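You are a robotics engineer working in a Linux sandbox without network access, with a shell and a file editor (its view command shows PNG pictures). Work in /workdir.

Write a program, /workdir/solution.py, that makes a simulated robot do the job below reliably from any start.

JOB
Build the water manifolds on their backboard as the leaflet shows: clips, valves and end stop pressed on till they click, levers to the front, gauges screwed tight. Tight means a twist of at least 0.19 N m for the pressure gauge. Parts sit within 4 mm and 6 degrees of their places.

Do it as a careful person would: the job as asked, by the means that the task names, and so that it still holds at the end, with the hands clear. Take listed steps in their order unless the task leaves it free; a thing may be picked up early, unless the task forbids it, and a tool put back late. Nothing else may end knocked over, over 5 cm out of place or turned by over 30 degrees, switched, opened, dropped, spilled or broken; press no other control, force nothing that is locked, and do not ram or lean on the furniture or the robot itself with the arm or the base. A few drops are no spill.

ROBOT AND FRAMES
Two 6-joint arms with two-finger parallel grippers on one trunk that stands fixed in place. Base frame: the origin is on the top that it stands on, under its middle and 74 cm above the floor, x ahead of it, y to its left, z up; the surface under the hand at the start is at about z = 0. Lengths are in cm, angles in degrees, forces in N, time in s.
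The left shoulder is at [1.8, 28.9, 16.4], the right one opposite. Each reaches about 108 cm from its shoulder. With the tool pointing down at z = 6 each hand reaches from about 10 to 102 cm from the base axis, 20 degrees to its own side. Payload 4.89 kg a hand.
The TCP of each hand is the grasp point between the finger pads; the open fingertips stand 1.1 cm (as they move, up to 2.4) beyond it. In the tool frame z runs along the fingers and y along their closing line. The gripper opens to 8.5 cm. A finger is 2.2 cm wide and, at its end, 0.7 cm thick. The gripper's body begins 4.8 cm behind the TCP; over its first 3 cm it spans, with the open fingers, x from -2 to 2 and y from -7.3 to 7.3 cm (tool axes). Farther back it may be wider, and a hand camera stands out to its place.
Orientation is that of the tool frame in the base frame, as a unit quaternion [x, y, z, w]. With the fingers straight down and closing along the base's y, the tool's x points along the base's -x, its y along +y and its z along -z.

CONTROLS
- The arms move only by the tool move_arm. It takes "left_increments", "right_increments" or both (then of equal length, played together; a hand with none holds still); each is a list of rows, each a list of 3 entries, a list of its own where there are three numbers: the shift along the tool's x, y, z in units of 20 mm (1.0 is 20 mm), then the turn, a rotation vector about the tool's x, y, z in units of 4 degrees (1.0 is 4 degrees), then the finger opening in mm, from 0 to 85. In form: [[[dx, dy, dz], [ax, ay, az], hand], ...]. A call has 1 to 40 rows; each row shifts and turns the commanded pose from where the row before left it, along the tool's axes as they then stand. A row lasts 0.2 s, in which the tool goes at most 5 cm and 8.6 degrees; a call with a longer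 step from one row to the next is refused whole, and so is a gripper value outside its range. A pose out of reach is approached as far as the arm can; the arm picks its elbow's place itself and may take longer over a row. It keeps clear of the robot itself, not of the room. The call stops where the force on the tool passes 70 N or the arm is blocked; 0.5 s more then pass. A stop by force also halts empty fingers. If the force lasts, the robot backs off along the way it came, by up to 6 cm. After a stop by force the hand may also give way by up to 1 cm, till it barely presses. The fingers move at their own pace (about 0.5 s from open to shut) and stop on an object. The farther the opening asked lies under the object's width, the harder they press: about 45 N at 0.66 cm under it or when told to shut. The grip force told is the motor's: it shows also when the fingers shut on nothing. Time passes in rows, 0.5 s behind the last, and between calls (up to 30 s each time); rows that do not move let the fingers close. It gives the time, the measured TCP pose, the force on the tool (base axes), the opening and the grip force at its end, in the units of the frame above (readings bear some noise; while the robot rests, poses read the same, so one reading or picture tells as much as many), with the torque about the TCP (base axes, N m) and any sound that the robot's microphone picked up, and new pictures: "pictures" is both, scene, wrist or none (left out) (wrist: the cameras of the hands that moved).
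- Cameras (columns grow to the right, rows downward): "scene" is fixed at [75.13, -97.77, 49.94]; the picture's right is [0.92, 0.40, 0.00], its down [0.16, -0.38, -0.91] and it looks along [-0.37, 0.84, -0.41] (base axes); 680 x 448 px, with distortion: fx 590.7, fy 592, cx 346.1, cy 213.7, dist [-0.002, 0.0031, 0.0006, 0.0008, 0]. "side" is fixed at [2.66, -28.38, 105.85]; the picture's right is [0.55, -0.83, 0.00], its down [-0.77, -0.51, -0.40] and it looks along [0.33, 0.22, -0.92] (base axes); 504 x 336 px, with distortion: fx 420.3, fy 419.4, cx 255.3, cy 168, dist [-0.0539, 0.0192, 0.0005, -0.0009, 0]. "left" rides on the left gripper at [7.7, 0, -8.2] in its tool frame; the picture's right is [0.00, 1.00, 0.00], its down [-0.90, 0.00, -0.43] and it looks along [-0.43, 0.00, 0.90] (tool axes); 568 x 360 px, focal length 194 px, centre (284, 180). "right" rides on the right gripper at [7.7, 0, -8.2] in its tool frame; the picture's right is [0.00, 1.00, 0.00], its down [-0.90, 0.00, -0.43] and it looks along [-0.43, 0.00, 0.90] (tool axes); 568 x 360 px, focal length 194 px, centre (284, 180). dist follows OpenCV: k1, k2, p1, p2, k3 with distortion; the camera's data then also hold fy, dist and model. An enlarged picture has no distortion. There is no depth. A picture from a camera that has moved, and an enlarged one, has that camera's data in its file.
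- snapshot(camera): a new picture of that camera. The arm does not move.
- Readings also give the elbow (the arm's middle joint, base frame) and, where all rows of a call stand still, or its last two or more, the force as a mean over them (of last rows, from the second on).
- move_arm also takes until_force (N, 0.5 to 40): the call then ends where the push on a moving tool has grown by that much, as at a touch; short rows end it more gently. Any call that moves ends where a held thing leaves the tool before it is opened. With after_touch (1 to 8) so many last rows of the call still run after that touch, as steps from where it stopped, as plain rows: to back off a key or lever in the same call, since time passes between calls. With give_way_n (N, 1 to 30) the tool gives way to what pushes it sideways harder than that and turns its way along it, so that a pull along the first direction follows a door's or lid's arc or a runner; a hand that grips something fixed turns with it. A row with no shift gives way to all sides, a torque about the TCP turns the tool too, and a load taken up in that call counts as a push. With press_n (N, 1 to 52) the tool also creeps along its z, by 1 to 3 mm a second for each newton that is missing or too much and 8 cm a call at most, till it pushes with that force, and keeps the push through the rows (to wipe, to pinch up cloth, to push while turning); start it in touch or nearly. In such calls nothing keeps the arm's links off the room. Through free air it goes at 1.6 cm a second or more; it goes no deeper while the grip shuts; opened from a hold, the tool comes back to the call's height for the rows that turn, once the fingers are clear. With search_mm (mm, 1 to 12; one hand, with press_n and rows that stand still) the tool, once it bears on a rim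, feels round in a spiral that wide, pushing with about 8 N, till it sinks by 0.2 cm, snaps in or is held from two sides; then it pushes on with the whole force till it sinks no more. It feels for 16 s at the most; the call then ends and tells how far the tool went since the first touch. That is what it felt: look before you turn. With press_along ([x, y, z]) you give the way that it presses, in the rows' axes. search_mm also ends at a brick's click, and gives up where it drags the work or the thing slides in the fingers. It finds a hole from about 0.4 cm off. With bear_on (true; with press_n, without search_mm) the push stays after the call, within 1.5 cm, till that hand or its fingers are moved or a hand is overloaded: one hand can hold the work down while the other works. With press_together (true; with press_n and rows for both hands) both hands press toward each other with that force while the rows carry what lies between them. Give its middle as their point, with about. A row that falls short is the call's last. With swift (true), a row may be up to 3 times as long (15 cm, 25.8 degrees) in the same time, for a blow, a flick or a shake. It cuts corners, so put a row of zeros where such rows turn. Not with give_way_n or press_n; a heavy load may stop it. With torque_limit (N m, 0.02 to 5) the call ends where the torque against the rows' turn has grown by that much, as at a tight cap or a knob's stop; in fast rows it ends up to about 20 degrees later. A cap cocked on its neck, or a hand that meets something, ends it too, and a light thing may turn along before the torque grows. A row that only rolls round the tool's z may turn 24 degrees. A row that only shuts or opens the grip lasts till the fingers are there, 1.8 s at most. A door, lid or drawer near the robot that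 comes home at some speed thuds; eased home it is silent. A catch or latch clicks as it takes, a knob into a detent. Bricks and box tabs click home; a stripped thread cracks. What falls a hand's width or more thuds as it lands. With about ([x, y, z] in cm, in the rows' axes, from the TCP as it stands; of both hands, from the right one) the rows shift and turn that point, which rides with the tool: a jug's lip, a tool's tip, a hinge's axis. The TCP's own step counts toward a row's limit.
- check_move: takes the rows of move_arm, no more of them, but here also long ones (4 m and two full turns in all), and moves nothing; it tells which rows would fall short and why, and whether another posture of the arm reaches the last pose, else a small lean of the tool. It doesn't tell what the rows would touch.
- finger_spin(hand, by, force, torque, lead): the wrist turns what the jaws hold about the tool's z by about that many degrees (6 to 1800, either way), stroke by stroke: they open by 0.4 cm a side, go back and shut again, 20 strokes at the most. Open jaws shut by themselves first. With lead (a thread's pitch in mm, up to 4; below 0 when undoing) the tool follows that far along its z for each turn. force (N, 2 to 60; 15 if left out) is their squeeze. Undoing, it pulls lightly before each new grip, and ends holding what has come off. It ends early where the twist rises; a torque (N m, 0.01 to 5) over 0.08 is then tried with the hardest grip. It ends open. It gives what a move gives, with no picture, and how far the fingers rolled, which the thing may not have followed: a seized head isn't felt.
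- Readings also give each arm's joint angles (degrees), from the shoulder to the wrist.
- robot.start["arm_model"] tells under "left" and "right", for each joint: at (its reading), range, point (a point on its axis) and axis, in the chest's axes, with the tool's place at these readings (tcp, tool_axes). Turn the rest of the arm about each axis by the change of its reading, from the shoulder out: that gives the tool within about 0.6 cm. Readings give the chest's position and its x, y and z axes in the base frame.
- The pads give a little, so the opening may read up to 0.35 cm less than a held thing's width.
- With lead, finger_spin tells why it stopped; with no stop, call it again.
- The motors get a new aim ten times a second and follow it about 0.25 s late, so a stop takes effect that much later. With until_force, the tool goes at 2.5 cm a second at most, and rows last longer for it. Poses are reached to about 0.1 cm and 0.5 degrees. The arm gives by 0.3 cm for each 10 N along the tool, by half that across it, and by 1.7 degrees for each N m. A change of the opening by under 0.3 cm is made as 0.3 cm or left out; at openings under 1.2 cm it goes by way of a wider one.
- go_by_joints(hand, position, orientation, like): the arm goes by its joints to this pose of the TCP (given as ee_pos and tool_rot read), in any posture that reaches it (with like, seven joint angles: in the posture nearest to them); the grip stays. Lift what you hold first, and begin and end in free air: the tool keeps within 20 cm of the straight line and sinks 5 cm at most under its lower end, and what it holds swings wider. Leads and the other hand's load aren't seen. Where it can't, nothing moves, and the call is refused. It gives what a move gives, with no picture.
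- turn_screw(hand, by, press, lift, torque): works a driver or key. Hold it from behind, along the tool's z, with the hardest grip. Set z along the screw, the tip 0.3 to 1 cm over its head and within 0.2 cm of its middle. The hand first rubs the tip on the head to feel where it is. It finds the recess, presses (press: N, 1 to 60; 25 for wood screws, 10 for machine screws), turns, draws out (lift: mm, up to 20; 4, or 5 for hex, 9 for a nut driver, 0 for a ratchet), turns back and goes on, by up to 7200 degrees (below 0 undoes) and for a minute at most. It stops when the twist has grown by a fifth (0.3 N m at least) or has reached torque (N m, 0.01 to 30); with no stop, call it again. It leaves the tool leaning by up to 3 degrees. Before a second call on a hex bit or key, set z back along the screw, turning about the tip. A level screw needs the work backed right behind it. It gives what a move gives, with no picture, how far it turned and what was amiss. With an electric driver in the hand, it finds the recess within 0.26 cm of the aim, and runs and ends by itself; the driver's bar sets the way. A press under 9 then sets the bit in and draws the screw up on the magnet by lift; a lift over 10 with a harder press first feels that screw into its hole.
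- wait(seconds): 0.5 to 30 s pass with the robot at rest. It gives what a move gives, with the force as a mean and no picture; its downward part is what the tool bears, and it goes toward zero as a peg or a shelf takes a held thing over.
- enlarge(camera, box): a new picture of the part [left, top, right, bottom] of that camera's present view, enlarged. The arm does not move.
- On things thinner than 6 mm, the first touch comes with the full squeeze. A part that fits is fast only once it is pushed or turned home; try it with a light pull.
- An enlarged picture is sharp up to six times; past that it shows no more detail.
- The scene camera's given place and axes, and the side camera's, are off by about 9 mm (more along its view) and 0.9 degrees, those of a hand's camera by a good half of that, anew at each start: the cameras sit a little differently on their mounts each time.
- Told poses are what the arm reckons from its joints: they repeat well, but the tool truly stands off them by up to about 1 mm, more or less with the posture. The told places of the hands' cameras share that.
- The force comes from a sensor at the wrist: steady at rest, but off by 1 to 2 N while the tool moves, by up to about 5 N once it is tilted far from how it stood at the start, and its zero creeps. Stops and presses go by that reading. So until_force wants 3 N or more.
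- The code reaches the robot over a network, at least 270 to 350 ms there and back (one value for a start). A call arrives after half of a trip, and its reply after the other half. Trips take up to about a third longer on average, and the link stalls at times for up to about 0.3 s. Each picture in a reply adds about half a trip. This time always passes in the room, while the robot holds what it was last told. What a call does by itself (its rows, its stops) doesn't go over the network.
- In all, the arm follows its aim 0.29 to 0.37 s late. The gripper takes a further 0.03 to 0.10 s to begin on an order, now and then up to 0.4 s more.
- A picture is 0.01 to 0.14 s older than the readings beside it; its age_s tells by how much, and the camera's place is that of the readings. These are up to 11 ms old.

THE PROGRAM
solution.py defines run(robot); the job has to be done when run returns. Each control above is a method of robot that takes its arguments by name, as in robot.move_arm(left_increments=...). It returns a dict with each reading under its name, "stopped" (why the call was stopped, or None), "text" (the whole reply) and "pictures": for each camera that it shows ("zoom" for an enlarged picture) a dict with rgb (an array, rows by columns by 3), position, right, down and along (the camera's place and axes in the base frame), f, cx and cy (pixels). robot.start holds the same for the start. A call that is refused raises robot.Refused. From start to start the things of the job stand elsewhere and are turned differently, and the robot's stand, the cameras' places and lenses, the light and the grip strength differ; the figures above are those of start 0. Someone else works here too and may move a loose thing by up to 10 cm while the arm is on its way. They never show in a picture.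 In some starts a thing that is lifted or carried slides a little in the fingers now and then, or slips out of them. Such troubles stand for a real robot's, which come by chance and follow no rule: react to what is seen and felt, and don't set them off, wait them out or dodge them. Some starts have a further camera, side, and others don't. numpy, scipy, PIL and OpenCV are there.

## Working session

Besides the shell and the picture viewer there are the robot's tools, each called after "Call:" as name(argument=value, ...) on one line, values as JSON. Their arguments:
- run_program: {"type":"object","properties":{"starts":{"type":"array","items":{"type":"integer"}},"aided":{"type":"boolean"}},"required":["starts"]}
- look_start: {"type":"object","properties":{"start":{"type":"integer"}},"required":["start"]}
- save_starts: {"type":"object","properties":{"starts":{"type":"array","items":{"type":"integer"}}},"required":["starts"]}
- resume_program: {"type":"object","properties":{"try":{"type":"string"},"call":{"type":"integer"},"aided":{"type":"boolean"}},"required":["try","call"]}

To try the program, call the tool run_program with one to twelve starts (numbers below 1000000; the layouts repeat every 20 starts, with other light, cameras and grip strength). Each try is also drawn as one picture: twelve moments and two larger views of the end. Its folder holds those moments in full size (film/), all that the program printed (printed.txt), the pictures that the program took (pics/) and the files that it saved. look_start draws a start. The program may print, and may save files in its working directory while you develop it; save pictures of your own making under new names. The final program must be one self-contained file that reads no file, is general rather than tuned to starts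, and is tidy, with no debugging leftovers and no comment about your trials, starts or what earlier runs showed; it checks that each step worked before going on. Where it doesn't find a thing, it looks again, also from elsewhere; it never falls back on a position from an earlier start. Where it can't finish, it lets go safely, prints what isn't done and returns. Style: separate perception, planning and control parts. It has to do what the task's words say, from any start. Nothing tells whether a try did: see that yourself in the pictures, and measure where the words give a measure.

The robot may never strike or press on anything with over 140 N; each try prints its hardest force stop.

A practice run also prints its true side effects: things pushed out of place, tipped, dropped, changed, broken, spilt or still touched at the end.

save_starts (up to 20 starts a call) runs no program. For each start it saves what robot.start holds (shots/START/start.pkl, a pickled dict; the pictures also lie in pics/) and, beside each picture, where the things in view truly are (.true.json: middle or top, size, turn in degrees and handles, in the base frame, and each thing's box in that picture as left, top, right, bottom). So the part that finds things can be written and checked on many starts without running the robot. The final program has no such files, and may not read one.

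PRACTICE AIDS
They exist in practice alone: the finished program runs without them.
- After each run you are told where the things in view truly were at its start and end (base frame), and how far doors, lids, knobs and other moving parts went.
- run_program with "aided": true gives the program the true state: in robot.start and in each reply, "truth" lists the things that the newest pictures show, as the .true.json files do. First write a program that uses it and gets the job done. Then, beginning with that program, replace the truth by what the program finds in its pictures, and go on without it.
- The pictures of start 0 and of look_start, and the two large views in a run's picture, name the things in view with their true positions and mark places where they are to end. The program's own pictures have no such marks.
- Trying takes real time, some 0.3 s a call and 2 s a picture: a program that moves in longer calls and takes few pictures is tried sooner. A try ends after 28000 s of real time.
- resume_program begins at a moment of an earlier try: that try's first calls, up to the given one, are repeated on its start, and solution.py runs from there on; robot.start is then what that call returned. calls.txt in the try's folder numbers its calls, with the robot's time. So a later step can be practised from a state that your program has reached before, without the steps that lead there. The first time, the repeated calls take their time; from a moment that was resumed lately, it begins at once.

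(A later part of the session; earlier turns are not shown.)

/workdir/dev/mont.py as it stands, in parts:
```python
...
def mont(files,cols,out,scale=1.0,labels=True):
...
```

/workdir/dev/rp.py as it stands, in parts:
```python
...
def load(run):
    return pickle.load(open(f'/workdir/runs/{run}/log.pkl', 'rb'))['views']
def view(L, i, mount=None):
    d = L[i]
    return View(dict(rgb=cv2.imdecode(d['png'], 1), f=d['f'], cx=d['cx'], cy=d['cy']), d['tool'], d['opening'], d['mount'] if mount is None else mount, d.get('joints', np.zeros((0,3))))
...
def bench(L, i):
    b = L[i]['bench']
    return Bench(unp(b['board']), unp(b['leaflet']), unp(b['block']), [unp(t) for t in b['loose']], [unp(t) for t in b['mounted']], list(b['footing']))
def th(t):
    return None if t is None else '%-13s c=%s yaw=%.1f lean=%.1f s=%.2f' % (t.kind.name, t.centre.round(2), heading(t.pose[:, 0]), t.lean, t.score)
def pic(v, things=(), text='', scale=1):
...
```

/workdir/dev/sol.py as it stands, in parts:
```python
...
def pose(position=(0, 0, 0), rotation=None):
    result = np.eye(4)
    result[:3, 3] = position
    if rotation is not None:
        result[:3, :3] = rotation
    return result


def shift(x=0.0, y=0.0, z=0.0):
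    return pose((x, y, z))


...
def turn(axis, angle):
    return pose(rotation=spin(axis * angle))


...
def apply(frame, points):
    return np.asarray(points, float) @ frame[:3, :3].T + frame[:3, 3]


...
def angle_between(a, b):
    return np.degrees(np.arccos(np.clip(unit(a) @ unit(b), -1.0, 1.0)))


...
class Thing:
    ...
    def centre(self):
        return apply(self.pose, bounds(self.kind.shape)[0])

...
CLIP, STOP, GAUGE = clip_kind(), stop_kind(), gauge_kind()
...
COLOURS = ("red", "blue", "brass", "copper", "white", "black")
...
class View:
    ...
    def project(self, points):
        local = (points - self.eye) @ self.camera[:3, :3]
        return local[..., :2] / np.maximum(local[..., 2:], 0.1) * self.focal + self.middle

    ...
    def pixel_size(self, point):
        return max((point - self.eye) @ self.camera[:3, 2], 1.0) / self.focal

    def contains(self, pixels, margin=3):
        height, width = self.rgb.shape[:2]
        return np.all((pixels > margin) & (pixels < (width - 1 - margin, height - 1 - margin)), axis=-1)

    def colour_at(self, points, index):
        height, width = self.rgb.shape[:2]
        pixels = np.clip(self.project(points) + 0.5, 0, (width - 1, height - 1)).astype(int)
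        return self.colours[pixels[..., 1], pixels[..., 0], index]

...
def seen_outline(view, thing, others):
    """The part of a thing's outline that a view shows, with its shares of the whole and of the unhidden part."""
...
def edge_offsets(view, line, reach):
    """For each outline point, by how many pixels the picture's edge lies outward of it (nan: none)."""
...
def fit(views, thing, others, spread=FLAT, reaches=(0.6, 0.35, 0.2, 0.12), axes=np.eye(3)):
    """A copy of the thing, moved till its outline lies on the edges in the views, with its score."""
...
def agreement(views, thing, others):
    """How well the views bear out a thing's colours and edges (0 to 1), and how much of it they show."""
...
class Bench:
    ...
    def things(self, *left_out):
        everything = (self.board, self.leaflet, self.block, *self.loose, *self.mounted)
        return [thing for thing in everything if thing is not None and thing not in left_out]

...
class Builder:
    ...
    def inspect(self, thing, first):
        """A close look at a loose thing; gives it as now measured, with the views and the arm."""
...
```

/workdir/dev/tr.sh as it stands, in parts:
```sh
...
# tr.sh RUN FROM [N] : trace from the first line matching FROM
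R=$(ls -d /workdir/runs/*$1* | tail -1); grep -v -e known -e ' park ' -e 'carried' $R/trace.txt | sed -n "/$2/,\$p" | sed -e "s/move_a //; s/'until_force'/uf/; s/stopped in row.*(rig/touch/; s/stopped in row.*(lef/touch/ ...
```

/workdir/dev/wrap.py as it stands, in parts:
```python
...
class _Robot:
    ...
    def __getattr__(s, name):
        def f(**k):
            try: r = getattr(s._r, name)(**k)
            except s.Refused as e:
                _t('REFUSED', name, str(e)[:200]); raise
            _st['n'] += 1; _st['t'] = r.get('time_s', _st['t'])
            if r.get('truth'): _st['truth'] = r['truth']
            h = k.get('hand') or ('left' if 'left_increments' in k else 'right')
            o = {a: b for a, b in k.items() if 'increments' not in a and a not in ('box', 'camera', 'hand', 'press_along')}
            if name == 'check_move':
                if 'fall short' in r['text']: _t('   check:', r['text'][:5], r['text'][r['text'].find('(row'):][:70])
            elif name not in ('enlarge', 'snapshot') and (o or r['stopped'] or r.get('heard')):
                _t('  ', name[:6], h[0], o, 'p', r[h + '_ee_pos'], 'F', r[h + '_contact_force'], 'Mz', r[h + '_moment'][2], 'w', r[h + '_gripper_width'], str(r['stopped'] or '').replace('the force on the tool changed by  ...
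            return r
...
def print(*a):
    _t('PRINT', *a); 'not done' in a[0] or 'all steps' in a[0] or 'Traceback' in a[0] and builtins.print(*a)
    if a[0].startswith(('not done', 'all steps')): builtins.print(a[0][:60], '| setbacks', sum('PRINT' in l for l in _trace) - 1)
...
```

```bash
cd /workdir/dev && python3 - <<'E'
from rp import *
L=load('032_start4')
idx=[i for i,d in enumerate(L) if 855<=d['call']<=900]
print(idx)
ims=[]
for i in idx[:6]:
    v=view(L,i); b=bench(L,i)
    ims.append(pic(v,[],text='v%d'%i))
mont(ims,2) if 0 else None
import inspect, mont as M; print(inspect.getsource(M))
print([t for t in L[idx[0]]['truth'] if 'gauge' in t['name']])
E
```

```text
[160, 161, 162, 163, 164, 165, 166, 167, 168, 169, 170]
import sys,cv2,numpy as np
def mont(files,cols,out,scale=1.0,labels=True):
    ims=[]
    for f in files:
        im=cv2.imread(f) if isinstance(f,str) else f
        if im is None: im=np.zeros((10,10,3),np.uint8)
        if scale!=1: im=cv2.resize(im,None,fx=scale,fy=scale,interpolation=cv2.INTER_AREA if scale<1 else cv2.INTER_CUBIC)
        if labels and isinstance(f,str): cv2.putText(im,'/'.join(f.split('/')[-3:]),(3,12),0,0.4,(0,255,255),1)
        ims.append(im)
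    h=max(i.shape[0] for i in ims);w=max(i.shape[1] for i in ims)
    rows=(len(ims)+cols-1)//cols
    M=np.zeros((rows*h,cols*w,3),np.uint8)
    for k,i in enumerate(ims):
        M[k//cols*h:k//cols*h+i.shape[0],k%cols*w:k%cols*w+i.shape[1]]=i
    cv2.imwrite(out,M)
if __name__=='__main__':
    mont(sys.argv[4:],int(sys.argv[2]),sys.argv[1],float(sys.argv[3]))

[{'name': 'pressure gauge', 'centre': [47.4, -13.9, 8.6], 'size': [4.2, 4.2, 4.2], 'yaw': 39.0, 'tilt': 0, 'foot_top_z': [6.5, 10.7]}, {'name': 'pressure gauge', 'centre': [36.6, -9.3, 3.9], 'size': [4.2, 4.2, 4.2], 'yaw': 35.0, 'tilt': 180, 'foot_top_z': [1.8, 6.0]}]
```

```bash
cd /workdir/dev && python3 - <<'E'
from rp import *
L=load('032_start4')
ims=[]
for i in range(160,166):
    v=view(L,i); b=bench(L,i)
    g=Thing(GAUGE,shift(36.6,-9.3,6.05)@turn(X,180))
    im=pic(v,[],text='v%d'%i)
    p=v.project(g.centre[None])[0]; cv2.circle(im,tuple(p.astype(int)),30,(0,255,255),1)
    ims.append(im)
    print(i, agreement([v],g,b.things()))
mont(ims,2,'m.png')
E
```

```text
160 (np.float64(0.3092421275679539), 0.5254237288135594)
161 (np.float64(0.34734106262176395), 0.5030674846625767)
162 (0.0, 0.0)
163 (0.0, 0.0)
164 (np.float64(0.04728486091644431), 1.0)
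165 (np.float64(0.0), 0.6666666666666666)
```

View /workdir/dev/m.png

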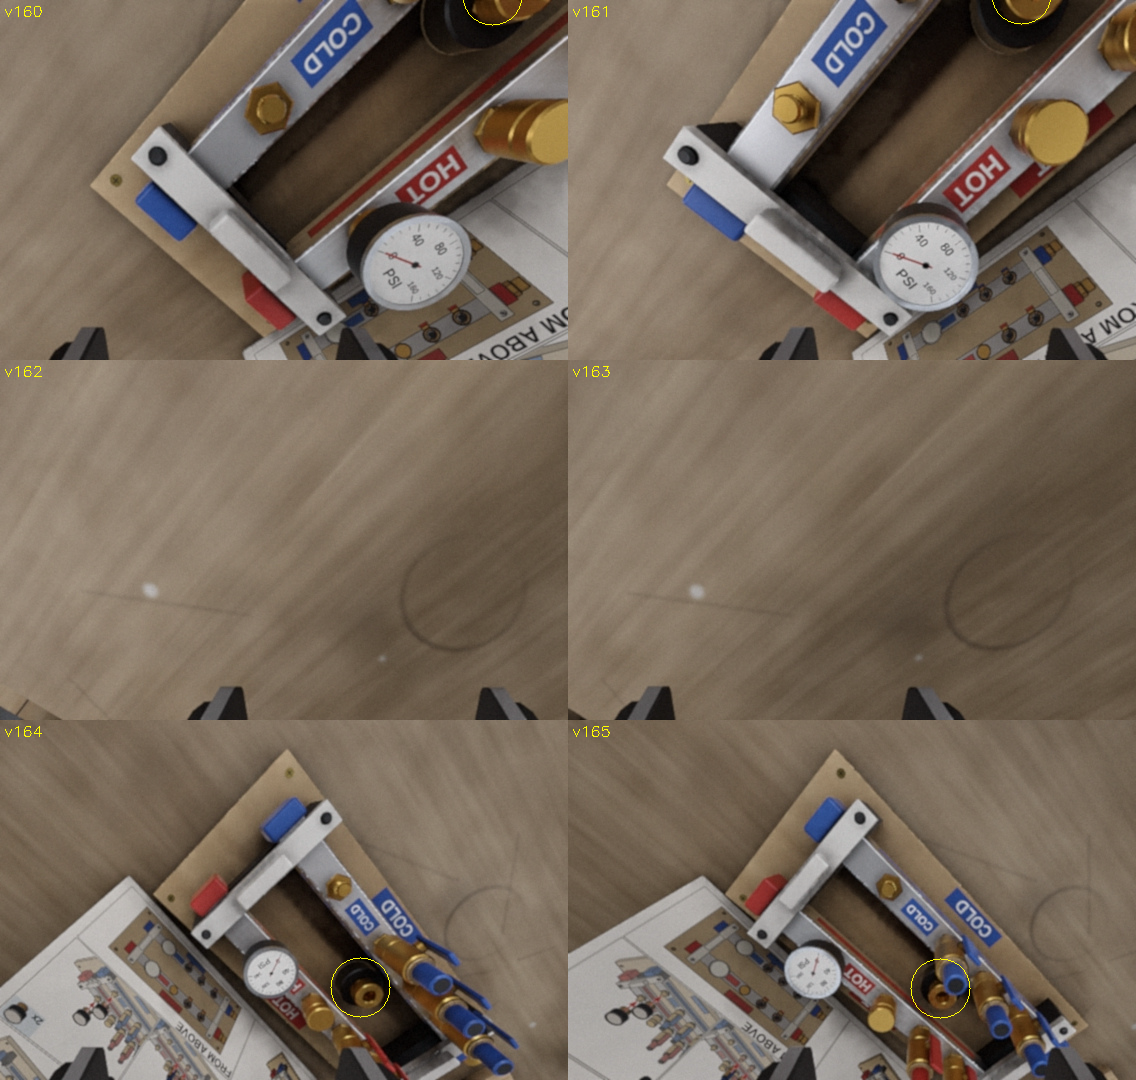

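```bash
cd /workdir/dev && cat > t7.py <<'E'
from rp import *
def parts(view,thing,others):
    line, share, distinct = seen_outline(view, thing, others)
    if len(line)<8: return 'few'
    size = view.pixel_size(thing.centre)
    offsets, _ = edge_offsets(view, line, int(max(3, 0.25 / size)))
    sharp = np.abs(offsets) < max(1.2, 0.08 / size)
    inset = max(2 * size, 0.15) * line.normals
    a,b=view.colour_at(line.points - inset, line.inner),view.colour_at(line.points + inset, line.inner)
    return 'share %.2f distinct %.2f '%(share,distinct)+' '.join('%s n%d sharp %.2f in %.2f out %.2f;'%((COLOURS+('-',))[k],(line.inner==k).sum(),sharp[line.inner==k].mean(),a[line.inner==k].mean(),b[line.inner==k].mean()) for k in np.unique(line.inner))
if __name__=='__main__':
    L=load('032_start4'); ims=[]
    g0=Thing(GAUGE,shift(36.6,-9.3,6.05)@turn(X,180))
    for i in range(160,200,2):
        V=[view(L,i),view(L,i+1)]; b=bench(L,i)
        if agreement(V,g0,b.things())[1]<.3: continue
        g=fit(V,g0,b.things())
        print(i,th(g),'px %.3f'%V[0].pixel_size(g.centre))
        for v in V:
            print('    ',parts(v,g,b.things()))
            im=pic(v,[g],scale=3); p=(v.project(g.centre[None])[0]*3).astype(int); im=cv2.copyMakeBorder(im,150,150,150,150,0)
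            ims.append(im[max(p[1],0):max(p[1],0)+300,max(p[0],0):max(p[0],0)+300])
    mont(ims[:12],4,'m.png')
E
python3 t7.py
```

```text
160 gauge         c=[36.61 -9.26  3.93] yaw=-2.4 lean=180.0 s=0.32 px 0.047
     share 0.55 distinct 1.00 brass n21 sharp 0.29 in 0.85 out 0.20; white n26 sharp 1.00 in 0.00 out 0.00; black n47 sharp 0.66 in 0.37 out 0.12;
     share 0.48 distinct 1.00 brass n16 sharp 0.06 in 1.00 out 0.06; white n22 sharp 0.55 in 0.00 out 0.00; black n40 sharp 0.70 in 0.47 out 0.13;
164 gauge         c=[36.49 -9.31  3.93] yaw=-2.6 lean=180.0 s=0.09 px 0.104
     share 1.00 distinct 1.00 brass n29 sharp 0.62 in 1.00 out 0.28; white n12 sharp 0.58 in 0.00 out 0.00; black n36 sharp 0.69 in 0.29 out 0.32;
     share 0.59 distinct 1.00 brass n16 sharp 0.75 in 0.86 out 0.15; black n19 sharp 0.63 in 0.19 out 0.18;
168 gauge         c=[36.58 -9.35  3.93] yaw=0.8 lean=180.0 s=0.23 px 0.047
     share 0.53 distinct 1.00 brass n21 sharp 0.05 in 0.96 out 0.23; white n24 sharp 1.00 in 0.01 out 0.00; black n47 sharp 0.60 in 0.55 out 0.23;
     share 0.48 distinct 1.00 brass n13 sharp 0.00 in 1.00 out 0.11; white n21 sharp 0.76 in 0.00 out 0.00; black n42 sharp 0.71 in 0.49 out 0.50;
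180 gauge         c=[36.54 -9.28  3.93] yaw=-0.4 lean=180.0 s=0.42 px 0.084
     share 0.80 distinct 1.00 brass n31 sharp 0.26 in 1.00 out 0.38; black n33 sharp 0.79 in 0.37 out 0.14;
     share 1.00 distinct 1.00 brass n27 sharp 0.30 in 1.00 out 0.25; black n44 sharp 0.75 in 0.58 out 0.32;
198 gauge         c=[36.53 -9.32  3.92] yaw=0.9 lean=180.0 s=0.20 px 0.062
     share 1.00 distinct 1.00 brass n44 sharp 0.43 in 0.89 out 0.21; white n27 sharp 0.59 in 0.00 out 0.00; black n58 sharp 0.76 in 0.41 out 0.25;
     share 0.74 distinct 1.00 brass n37 sharp 0.19 in 0.90 out 0.15; white n17 sharp 0.65 in 0.00 out 0.00; black n35 sharp 0.71 in 0.31 out 0.21;
```

View /workdir/dev/m.png

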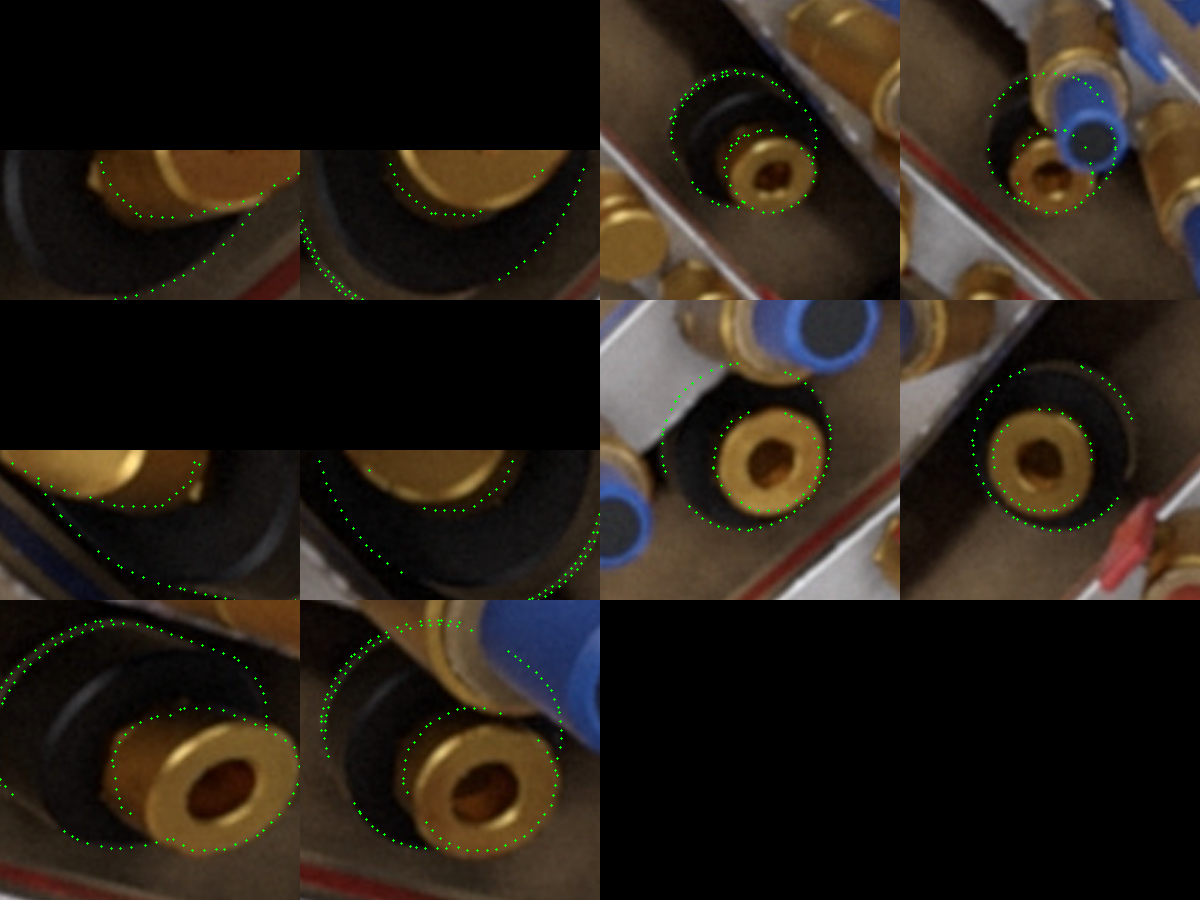

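```bash
cd /workdir && sed -n '/^\[507 /,$p' runs/032_start2/trace.txt | grep -v -e known -e ' park ' -e carried -e ' scan' -e PRINT -e attempt | sed -e "s/move_a //; s/'until_force'/uf/; s/stopped in row.*(rig/touch/; s/stopped in row.*(lef/touch/; s/  */ /g" | cut -c1-190 | head -70
```

```text
[507 967s] DROP end stop hover at [ 0.69 4.53 10.96]
[508 968s] l {} p [41.21, 7.23, 14.4] F [0.1, 0.7, 0.5] Mz -0.02 w 4.96 thud 
[528 995s] inspect end stop c=[50.38 10.63 2.7 ] yaw=-133.7 lean=94.3 s=0.74 [('end st', [50.3, 10.6, 3.0], 45.0, 86)]
[528 995s] DRAG False end stop c=[50.38 10.63 2.7 ] yaw=-133.7 lean=94.3 s=0.74
[539 1019s] inspect end stop c=[50.31 10.67 2.77] yaw=48.2 lean=96.1 s=0.74 [('end st', [50.3, 10.6, 3.0], 45.0, 86)]
[539 1019s] DRAG False end stop c=[50.31 10.67 2.77] yaw=48.2 lean=96.1 s=0.74
[551 1048s] REVIEW v110 ['end stop on outlet 3', 'blue valve on outlet 1', 'blue valve on outlet 2', 'blue valve on outlet 3', 'gauge on the hot manifold', 'gauge on the cold manifold']
[559 1058s] inspect end stop c=[50.27 10.61 2.9 ] yaw=-132.7 lean=94.9 s=0.78 [('end st', [50.3, 10.6, 3.0], 45.0, 86)]
[559 1058s] DRAG False end stop c=[50.27 10.61 2.9 ] yaw=-132.7 lean=94.9 s=0.78
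[567 1075s] inspect end stop c=[50.36 10.65 2.72] yaw=-134.9 lean=93.5 s=0.73 [('end st', [50.3, 10.6, 3.0], 45.0, 86)]
[567 1075s] DRAG False end stop c=[50.36 10.65 2.72] yaw=-134.9 lean=93.5 s=0.73
[578 1098s] inspect end stop c=[50.2 10.79 2.18] yaw=46.0 lean=95.4 s=0.77 [('end st', [50.3, 10.6, 3.0], 45.0, 86)]
[578 1098s] DRAG False end stop c=[50.2 10.79 2.18] yaw=46.0 lean=95.4 s=0.77
[590 1128s] inspect end stop c=[50.14 10.73 2.98] yaw=-136.3 lean=79.2 s=0.81 [('end st', [50.3, 10.6, 3.0], 45.0, 86)]
[590 1128s] DRAG False end stop c=[50.14 10.73 2.98] yaw=-136.3 lean=79.2 s=0.81
[598 1144s] REVIEW v120 ['end stop on outlet 3', 'blue valve on outlet 1', 'blue valve on outlet 2', 'blue valve on outlet 3', 'gauge on the hot manifold', 'gauge on the cold manifold']
[610 1166s] inspect end stop c=[50.13 10.81 3.02] yaw=-132.7 lean=90.0 s=0.84 [('end st', [50.3, 10.6, 3.0], 45.0, 86)]
[619 1196s] l {uf: 5} p [50.01, 11.23, 7.83] F [0.3, 0.3, 0.4] Mz -0.02 w 0.0 
[620 1200s] l {uf: 4} p [50.02, 11.19, 6.72] F [0.3, -0.4, 0.7] Mz -0.04 w 0.0 touch 
[621 1202s] l {uf: 25} p [51.4, 9.85, 6.49] F [0.1, 0.8, 0.9] Mz -0.04 w 0.0 
[622 1204s] DRAG True end stop c=[51.51 9.47 3.02] yaw=-132.7 lean=90.0 s=0.84
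[630 1213s] inspect end stop c=[50.47 10.57 2.57] yaw=-130.9 lean=93.5 s=0.82 [('end st', [50.4, 10.5, 3.0], 47.0, 86)]
[630 1213s] DRAG False end stop c=[50.47 10.57 2.57] yaw=-130.9 lean=93.5 s=0.82
[641 1237s] inspect end stop c=[50.28 10.7 2.32] yaw=50.7 lean=95.7 s=0.75 [('end st', [50.4, 10.5, 3.0], 47.0, 86)]
[649 1266s] l {uf: 5} p [50.2, 10.82, 6.97] F [0.1, 0.0, 0.3] Mz -0.03 w 0.0 
[650 1268s] l {uf: 4} p [50.27, 10.82, 6.77] F [0.3, 0.1, 1.3] Mz -0.02 w 0.0 toucht 
[651 1271s] l {uf: 25} p [47.43, 8.07, 6.54] F [0.3, -0.1, 0.6] Mz -0.03 w 0.0 
[652 1273s] DRAG True end stop c=[47.44 7.95 2.32] yaw=50.7 lean=95.7 s=0.75
[663 1290s] inspect end stop c=[49.4 9.29 3.85] yaw=-54.2 lean=19.5 s=0.68 [('end st', [49.5, 9.5, 3.0], 25.0, 84)]
[682 1323s] REVIEW v131 ['end stop on outlet 3', 'blue valve on outlet 1', 'blue valve on outlet 2', 'blue valve on outlet 3', 'gauge on the hot manifold', 'gauge on the cold manifold']
[691 1334s] inspect end stop c=[49.49 9.59 3.02] yaw=-131.1 lean=90.0 s=0.74 [('end st', [49.5, 9.5, 3.0], 25.0, 84)]
[696 1353s] l {uf: 5} p [50.3, 9.08, 7.67] F [0.7, 0.4, 0.8] Mz -0.02 w 0.0 
[697 1356s] l {uf: 4} p [50.27, 9.17, 6.64] F [0.1, 0.4, 1.5] Mz -0.03 w 0.0 touch 
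[698 1358s] l {uf: 25} p [48.69, 10.16, 6.63] F [2.6, -1.4, 5.3] Mz -0.04 w 0.0 
[699 1360s] DRAG True end stop c=[47.91 10.58 3.02] yaw=-131.1 lean=90.0 s=0.74
[708 1370s] inspect end stop c=[47.94 10.54 3.02] yaw=-134.2 lean=89.2 s=0.84 [('end st', [48.1, 10.4, 3.0], 46.0, 90)]
[715 1386s] l {uf: 7} p [48.4, 10.11, 5.34] F [-0.1, -0.1, 0.4] Mz -0.03 w 3.89 
[717 1388s] held v137 d [0.01 0.04 0.13] rot [-0.1 0.7 1.2] s 0.30 nominal [47.94 10.53 3.07] -133.3 [('end st', [48.1, 10.4, 3.0], 43.0, 90)]
[717 1388s] picked v137 left w 2.44/2.48 open 3.9 cost 5.2 hdg 135 tilt 15 [('end st', [48.1, 10.4, 3.0], 43.0, 90)]
[722 1397s] held v138 d [-0.59 0.01 0.66] rot [-0. -3.2 1.1] s 0.80 nominal [30.12 30.81 5.8 ] -105.1 [('end st', [30.3, 30.8, 5.8], 75.0, 90)]
[722 1397s] put_down end stop c=[30.06 30.76 1.26] yaw=-104.9 lean=89.2 s=1.00 tilt 19
[724 1402s] l {uf: 4} p [30.47, 30.65, 3.78] F [-0.2, 0.5, 0.2] Mz -0.01 w 2.44 
[735 1418s] inspect end stop c=[29.76 30.88 0.75] yaw=-106.9 lean=89.4 s=0.75 [('end st', [29.9, 31.0, 1.3], 73.0, 90)]
[742 1434s] l {uf: 7} p [29.97, 30.92, 3.03] F [0.7, 0.7, 1.0] Mz -0.03 w 3.92 
[744 1436s] held v142 d [-0.41 -0. 0.22] rot [-0.1 -5. 2.8] s 0.84 nominal [29.89 30.95 0.75] -104.8 [('end st', [29.9, 30.9, 1.3], 71.0, 89)]
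[744 1436s] picked v142 left w 2.49/2.48 open 3.9 cost 1.8 hdg 163 tilt 0 [('end st', [29.9, 30.9, 1.3], 71.0, 89)]
[749 1445s] held v143 d [-0.38 0. 0.2 ] rot [ 0.1 -6.5 2.3] s 0.81 SLID nominal [24.44 30.78 6.4 ] -50.0 [('end st', [24.8, 31.1, 6.6], 61.0, 27)]
[749 1445s] put_down end stop c=[24.4 30.75 1.89] yaw=-50.0 lean=26.8 s=1.00 tilt 63
[751 1451s] l {uf: 4} p [25.85, 32.24, 2.6] F [-1.0, 1.1, 5.5] Mz 0.06 w 2.49 touch 
```

```bash
cd /workdir/dev && python3 - <<'E'
from rp import *
L=load('032_start2')
idx=[i for i,d in enumerate(L) if 511<=d['call']<=700]
print(idx)
ims=[]
for i in idx[:4]+idx[-5:-3]:
    v=view(L,i); b=bench(L,min(i+2,len(L)-1))
    ims.append(pic(v,[t for t in b.loose if t.kind is STOP],text='v%d'%i))
mont(ims,2,'m.png')
E
```

```text
[103, 104, 105, 106, 107, 108, 109, 110, 111, 112, 113, 114, 115, 116, 117, 118, 119, 120, 121, 122, 123, 124, 125, 126, 127, 128, 129, 130, 131, 132, 133]
```

View /workdir/dev/m.png

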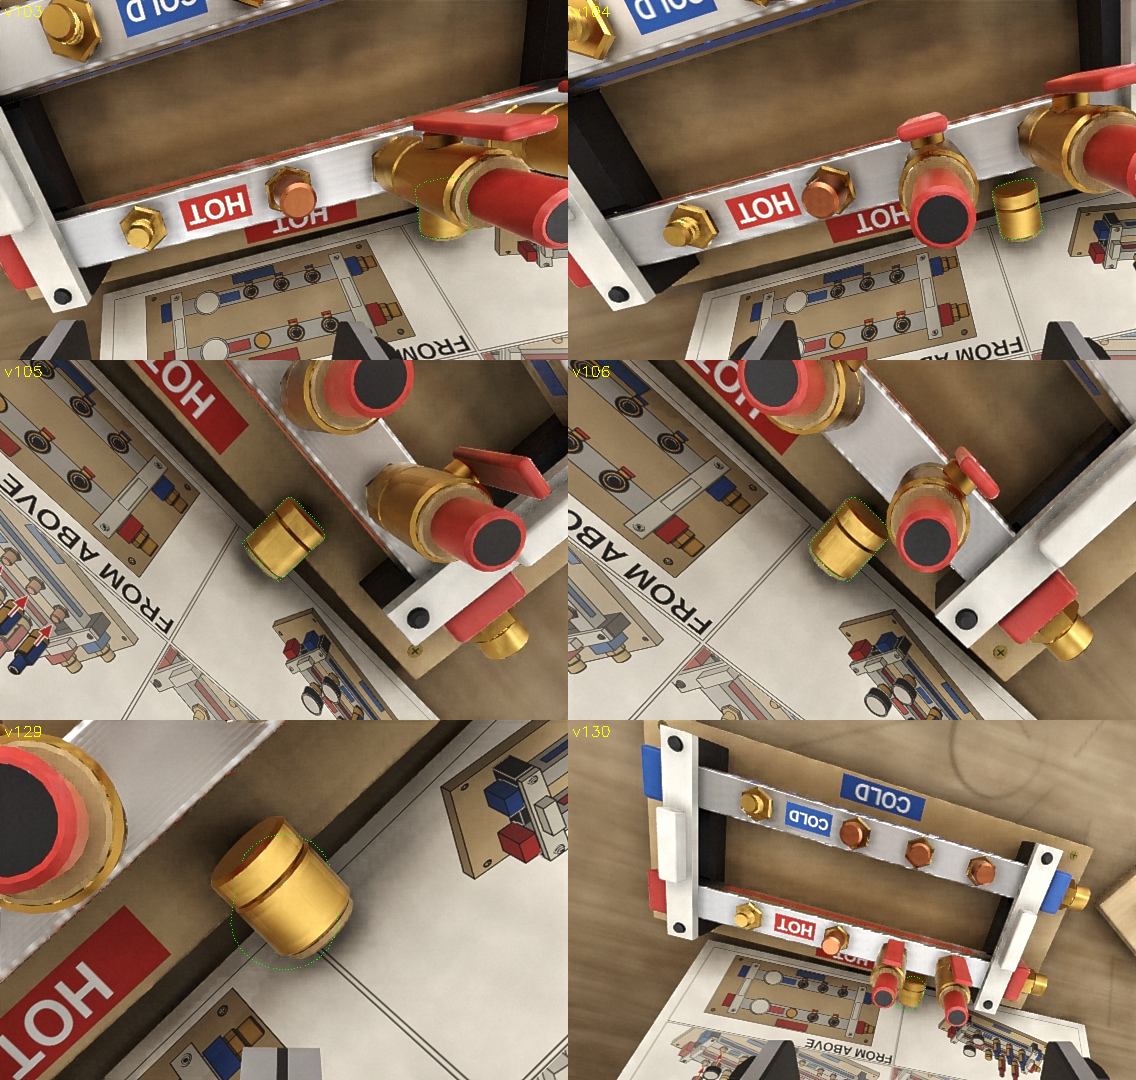

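```bash
cd /workdir/dev && cat > t8.py <<'E'
from rp import *
def crop(v,t,n=380,rings=()):
    s=min(n/(2.6*t.radius/v.pixel_size(t.centre)),8)
    im=cv2.resize(v.rgb[...,::-1].copy(),None,fx=s,fy=s,interpolation=cv2.INTER_CUBIC)
    im=(255*(im/255.)**.7).astype(np.uint8)
    for p in (v.project(seen_outline(v,t,[])[0].points)+.5)*s-.5: cv2.circle(im,tuple(p.round().astype(int)),1,(0,255,0),-1)
    a=np.linspace(0,2*np.pi,24)
    for r,z in rings:
        P=apply(t.pose,np.c_[r*np.cos(a),r*np.sin(a),z+0*a]); N=P-apply(t.pose,(0,0,z)); P=P[np.sum(N*(v.eye-P),1)>0]
        for p in (v.project(P)+.5)*s-.5: cv2.circle(im,tuple(p.round().astype(int)),1,(255,0,255),-1)
    p=((v.project(t.centre[None])[0]+.5)*s).astype(int); im=cv2.copyMakeBorder(im,n,n,n,n,0)
    return im[p[1]+n//2:p[1]+n//2+n,p[0]+n//2:p[0]+n//2+n]
def best_views(L,t,rng,k=3):
    out=[]
    for i in rng:
        v=view(L,i)
        if v.contains(v.project(t.centre[None]),40)[0] and seen_outline(v,t,bench(L,i).things(t) if 0 else [o for o in bench(L,i).things() if np.linalg.norm(o.centre-t.centre)>1])[1]>.8:
            out.append((v.pixel_size(t.centre)/max(np.sin(np.radians(angle_between(v.eye-t.centre,t.pose[:3,2]))),.1),i))
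    return [i for _,i in sorted(out)[:k]]
if __name__=='__main__':
    L=load('032_start4'); ims=[]
    st=[t for t in bench(L,160).mounted if t.kind is STOP][0]
    for i in best_views(L,st,range(108,240)): ims.append(crop(view(L,i),st,rings=[(1.24,2.1)]))
    g=Thing(GAUGE,shift(36.55,-9.3,6.05)@turn(X,180))
    for i in best_views(L,g,range(160,330),3): ims.append(crop(view(L,i),g,rings=[(1.2,1.3),(1.2,2.1)]))
    g=[t for t in bench(L,160).mounted if t.kind is GAUGE][0]
    for i in best_views(L,g,range(152,330),3): ims.append(crop(view(L,i),g))
    mont(ims,3,'m.png')
E
python3 t8.py
```

```text
(no output)
```

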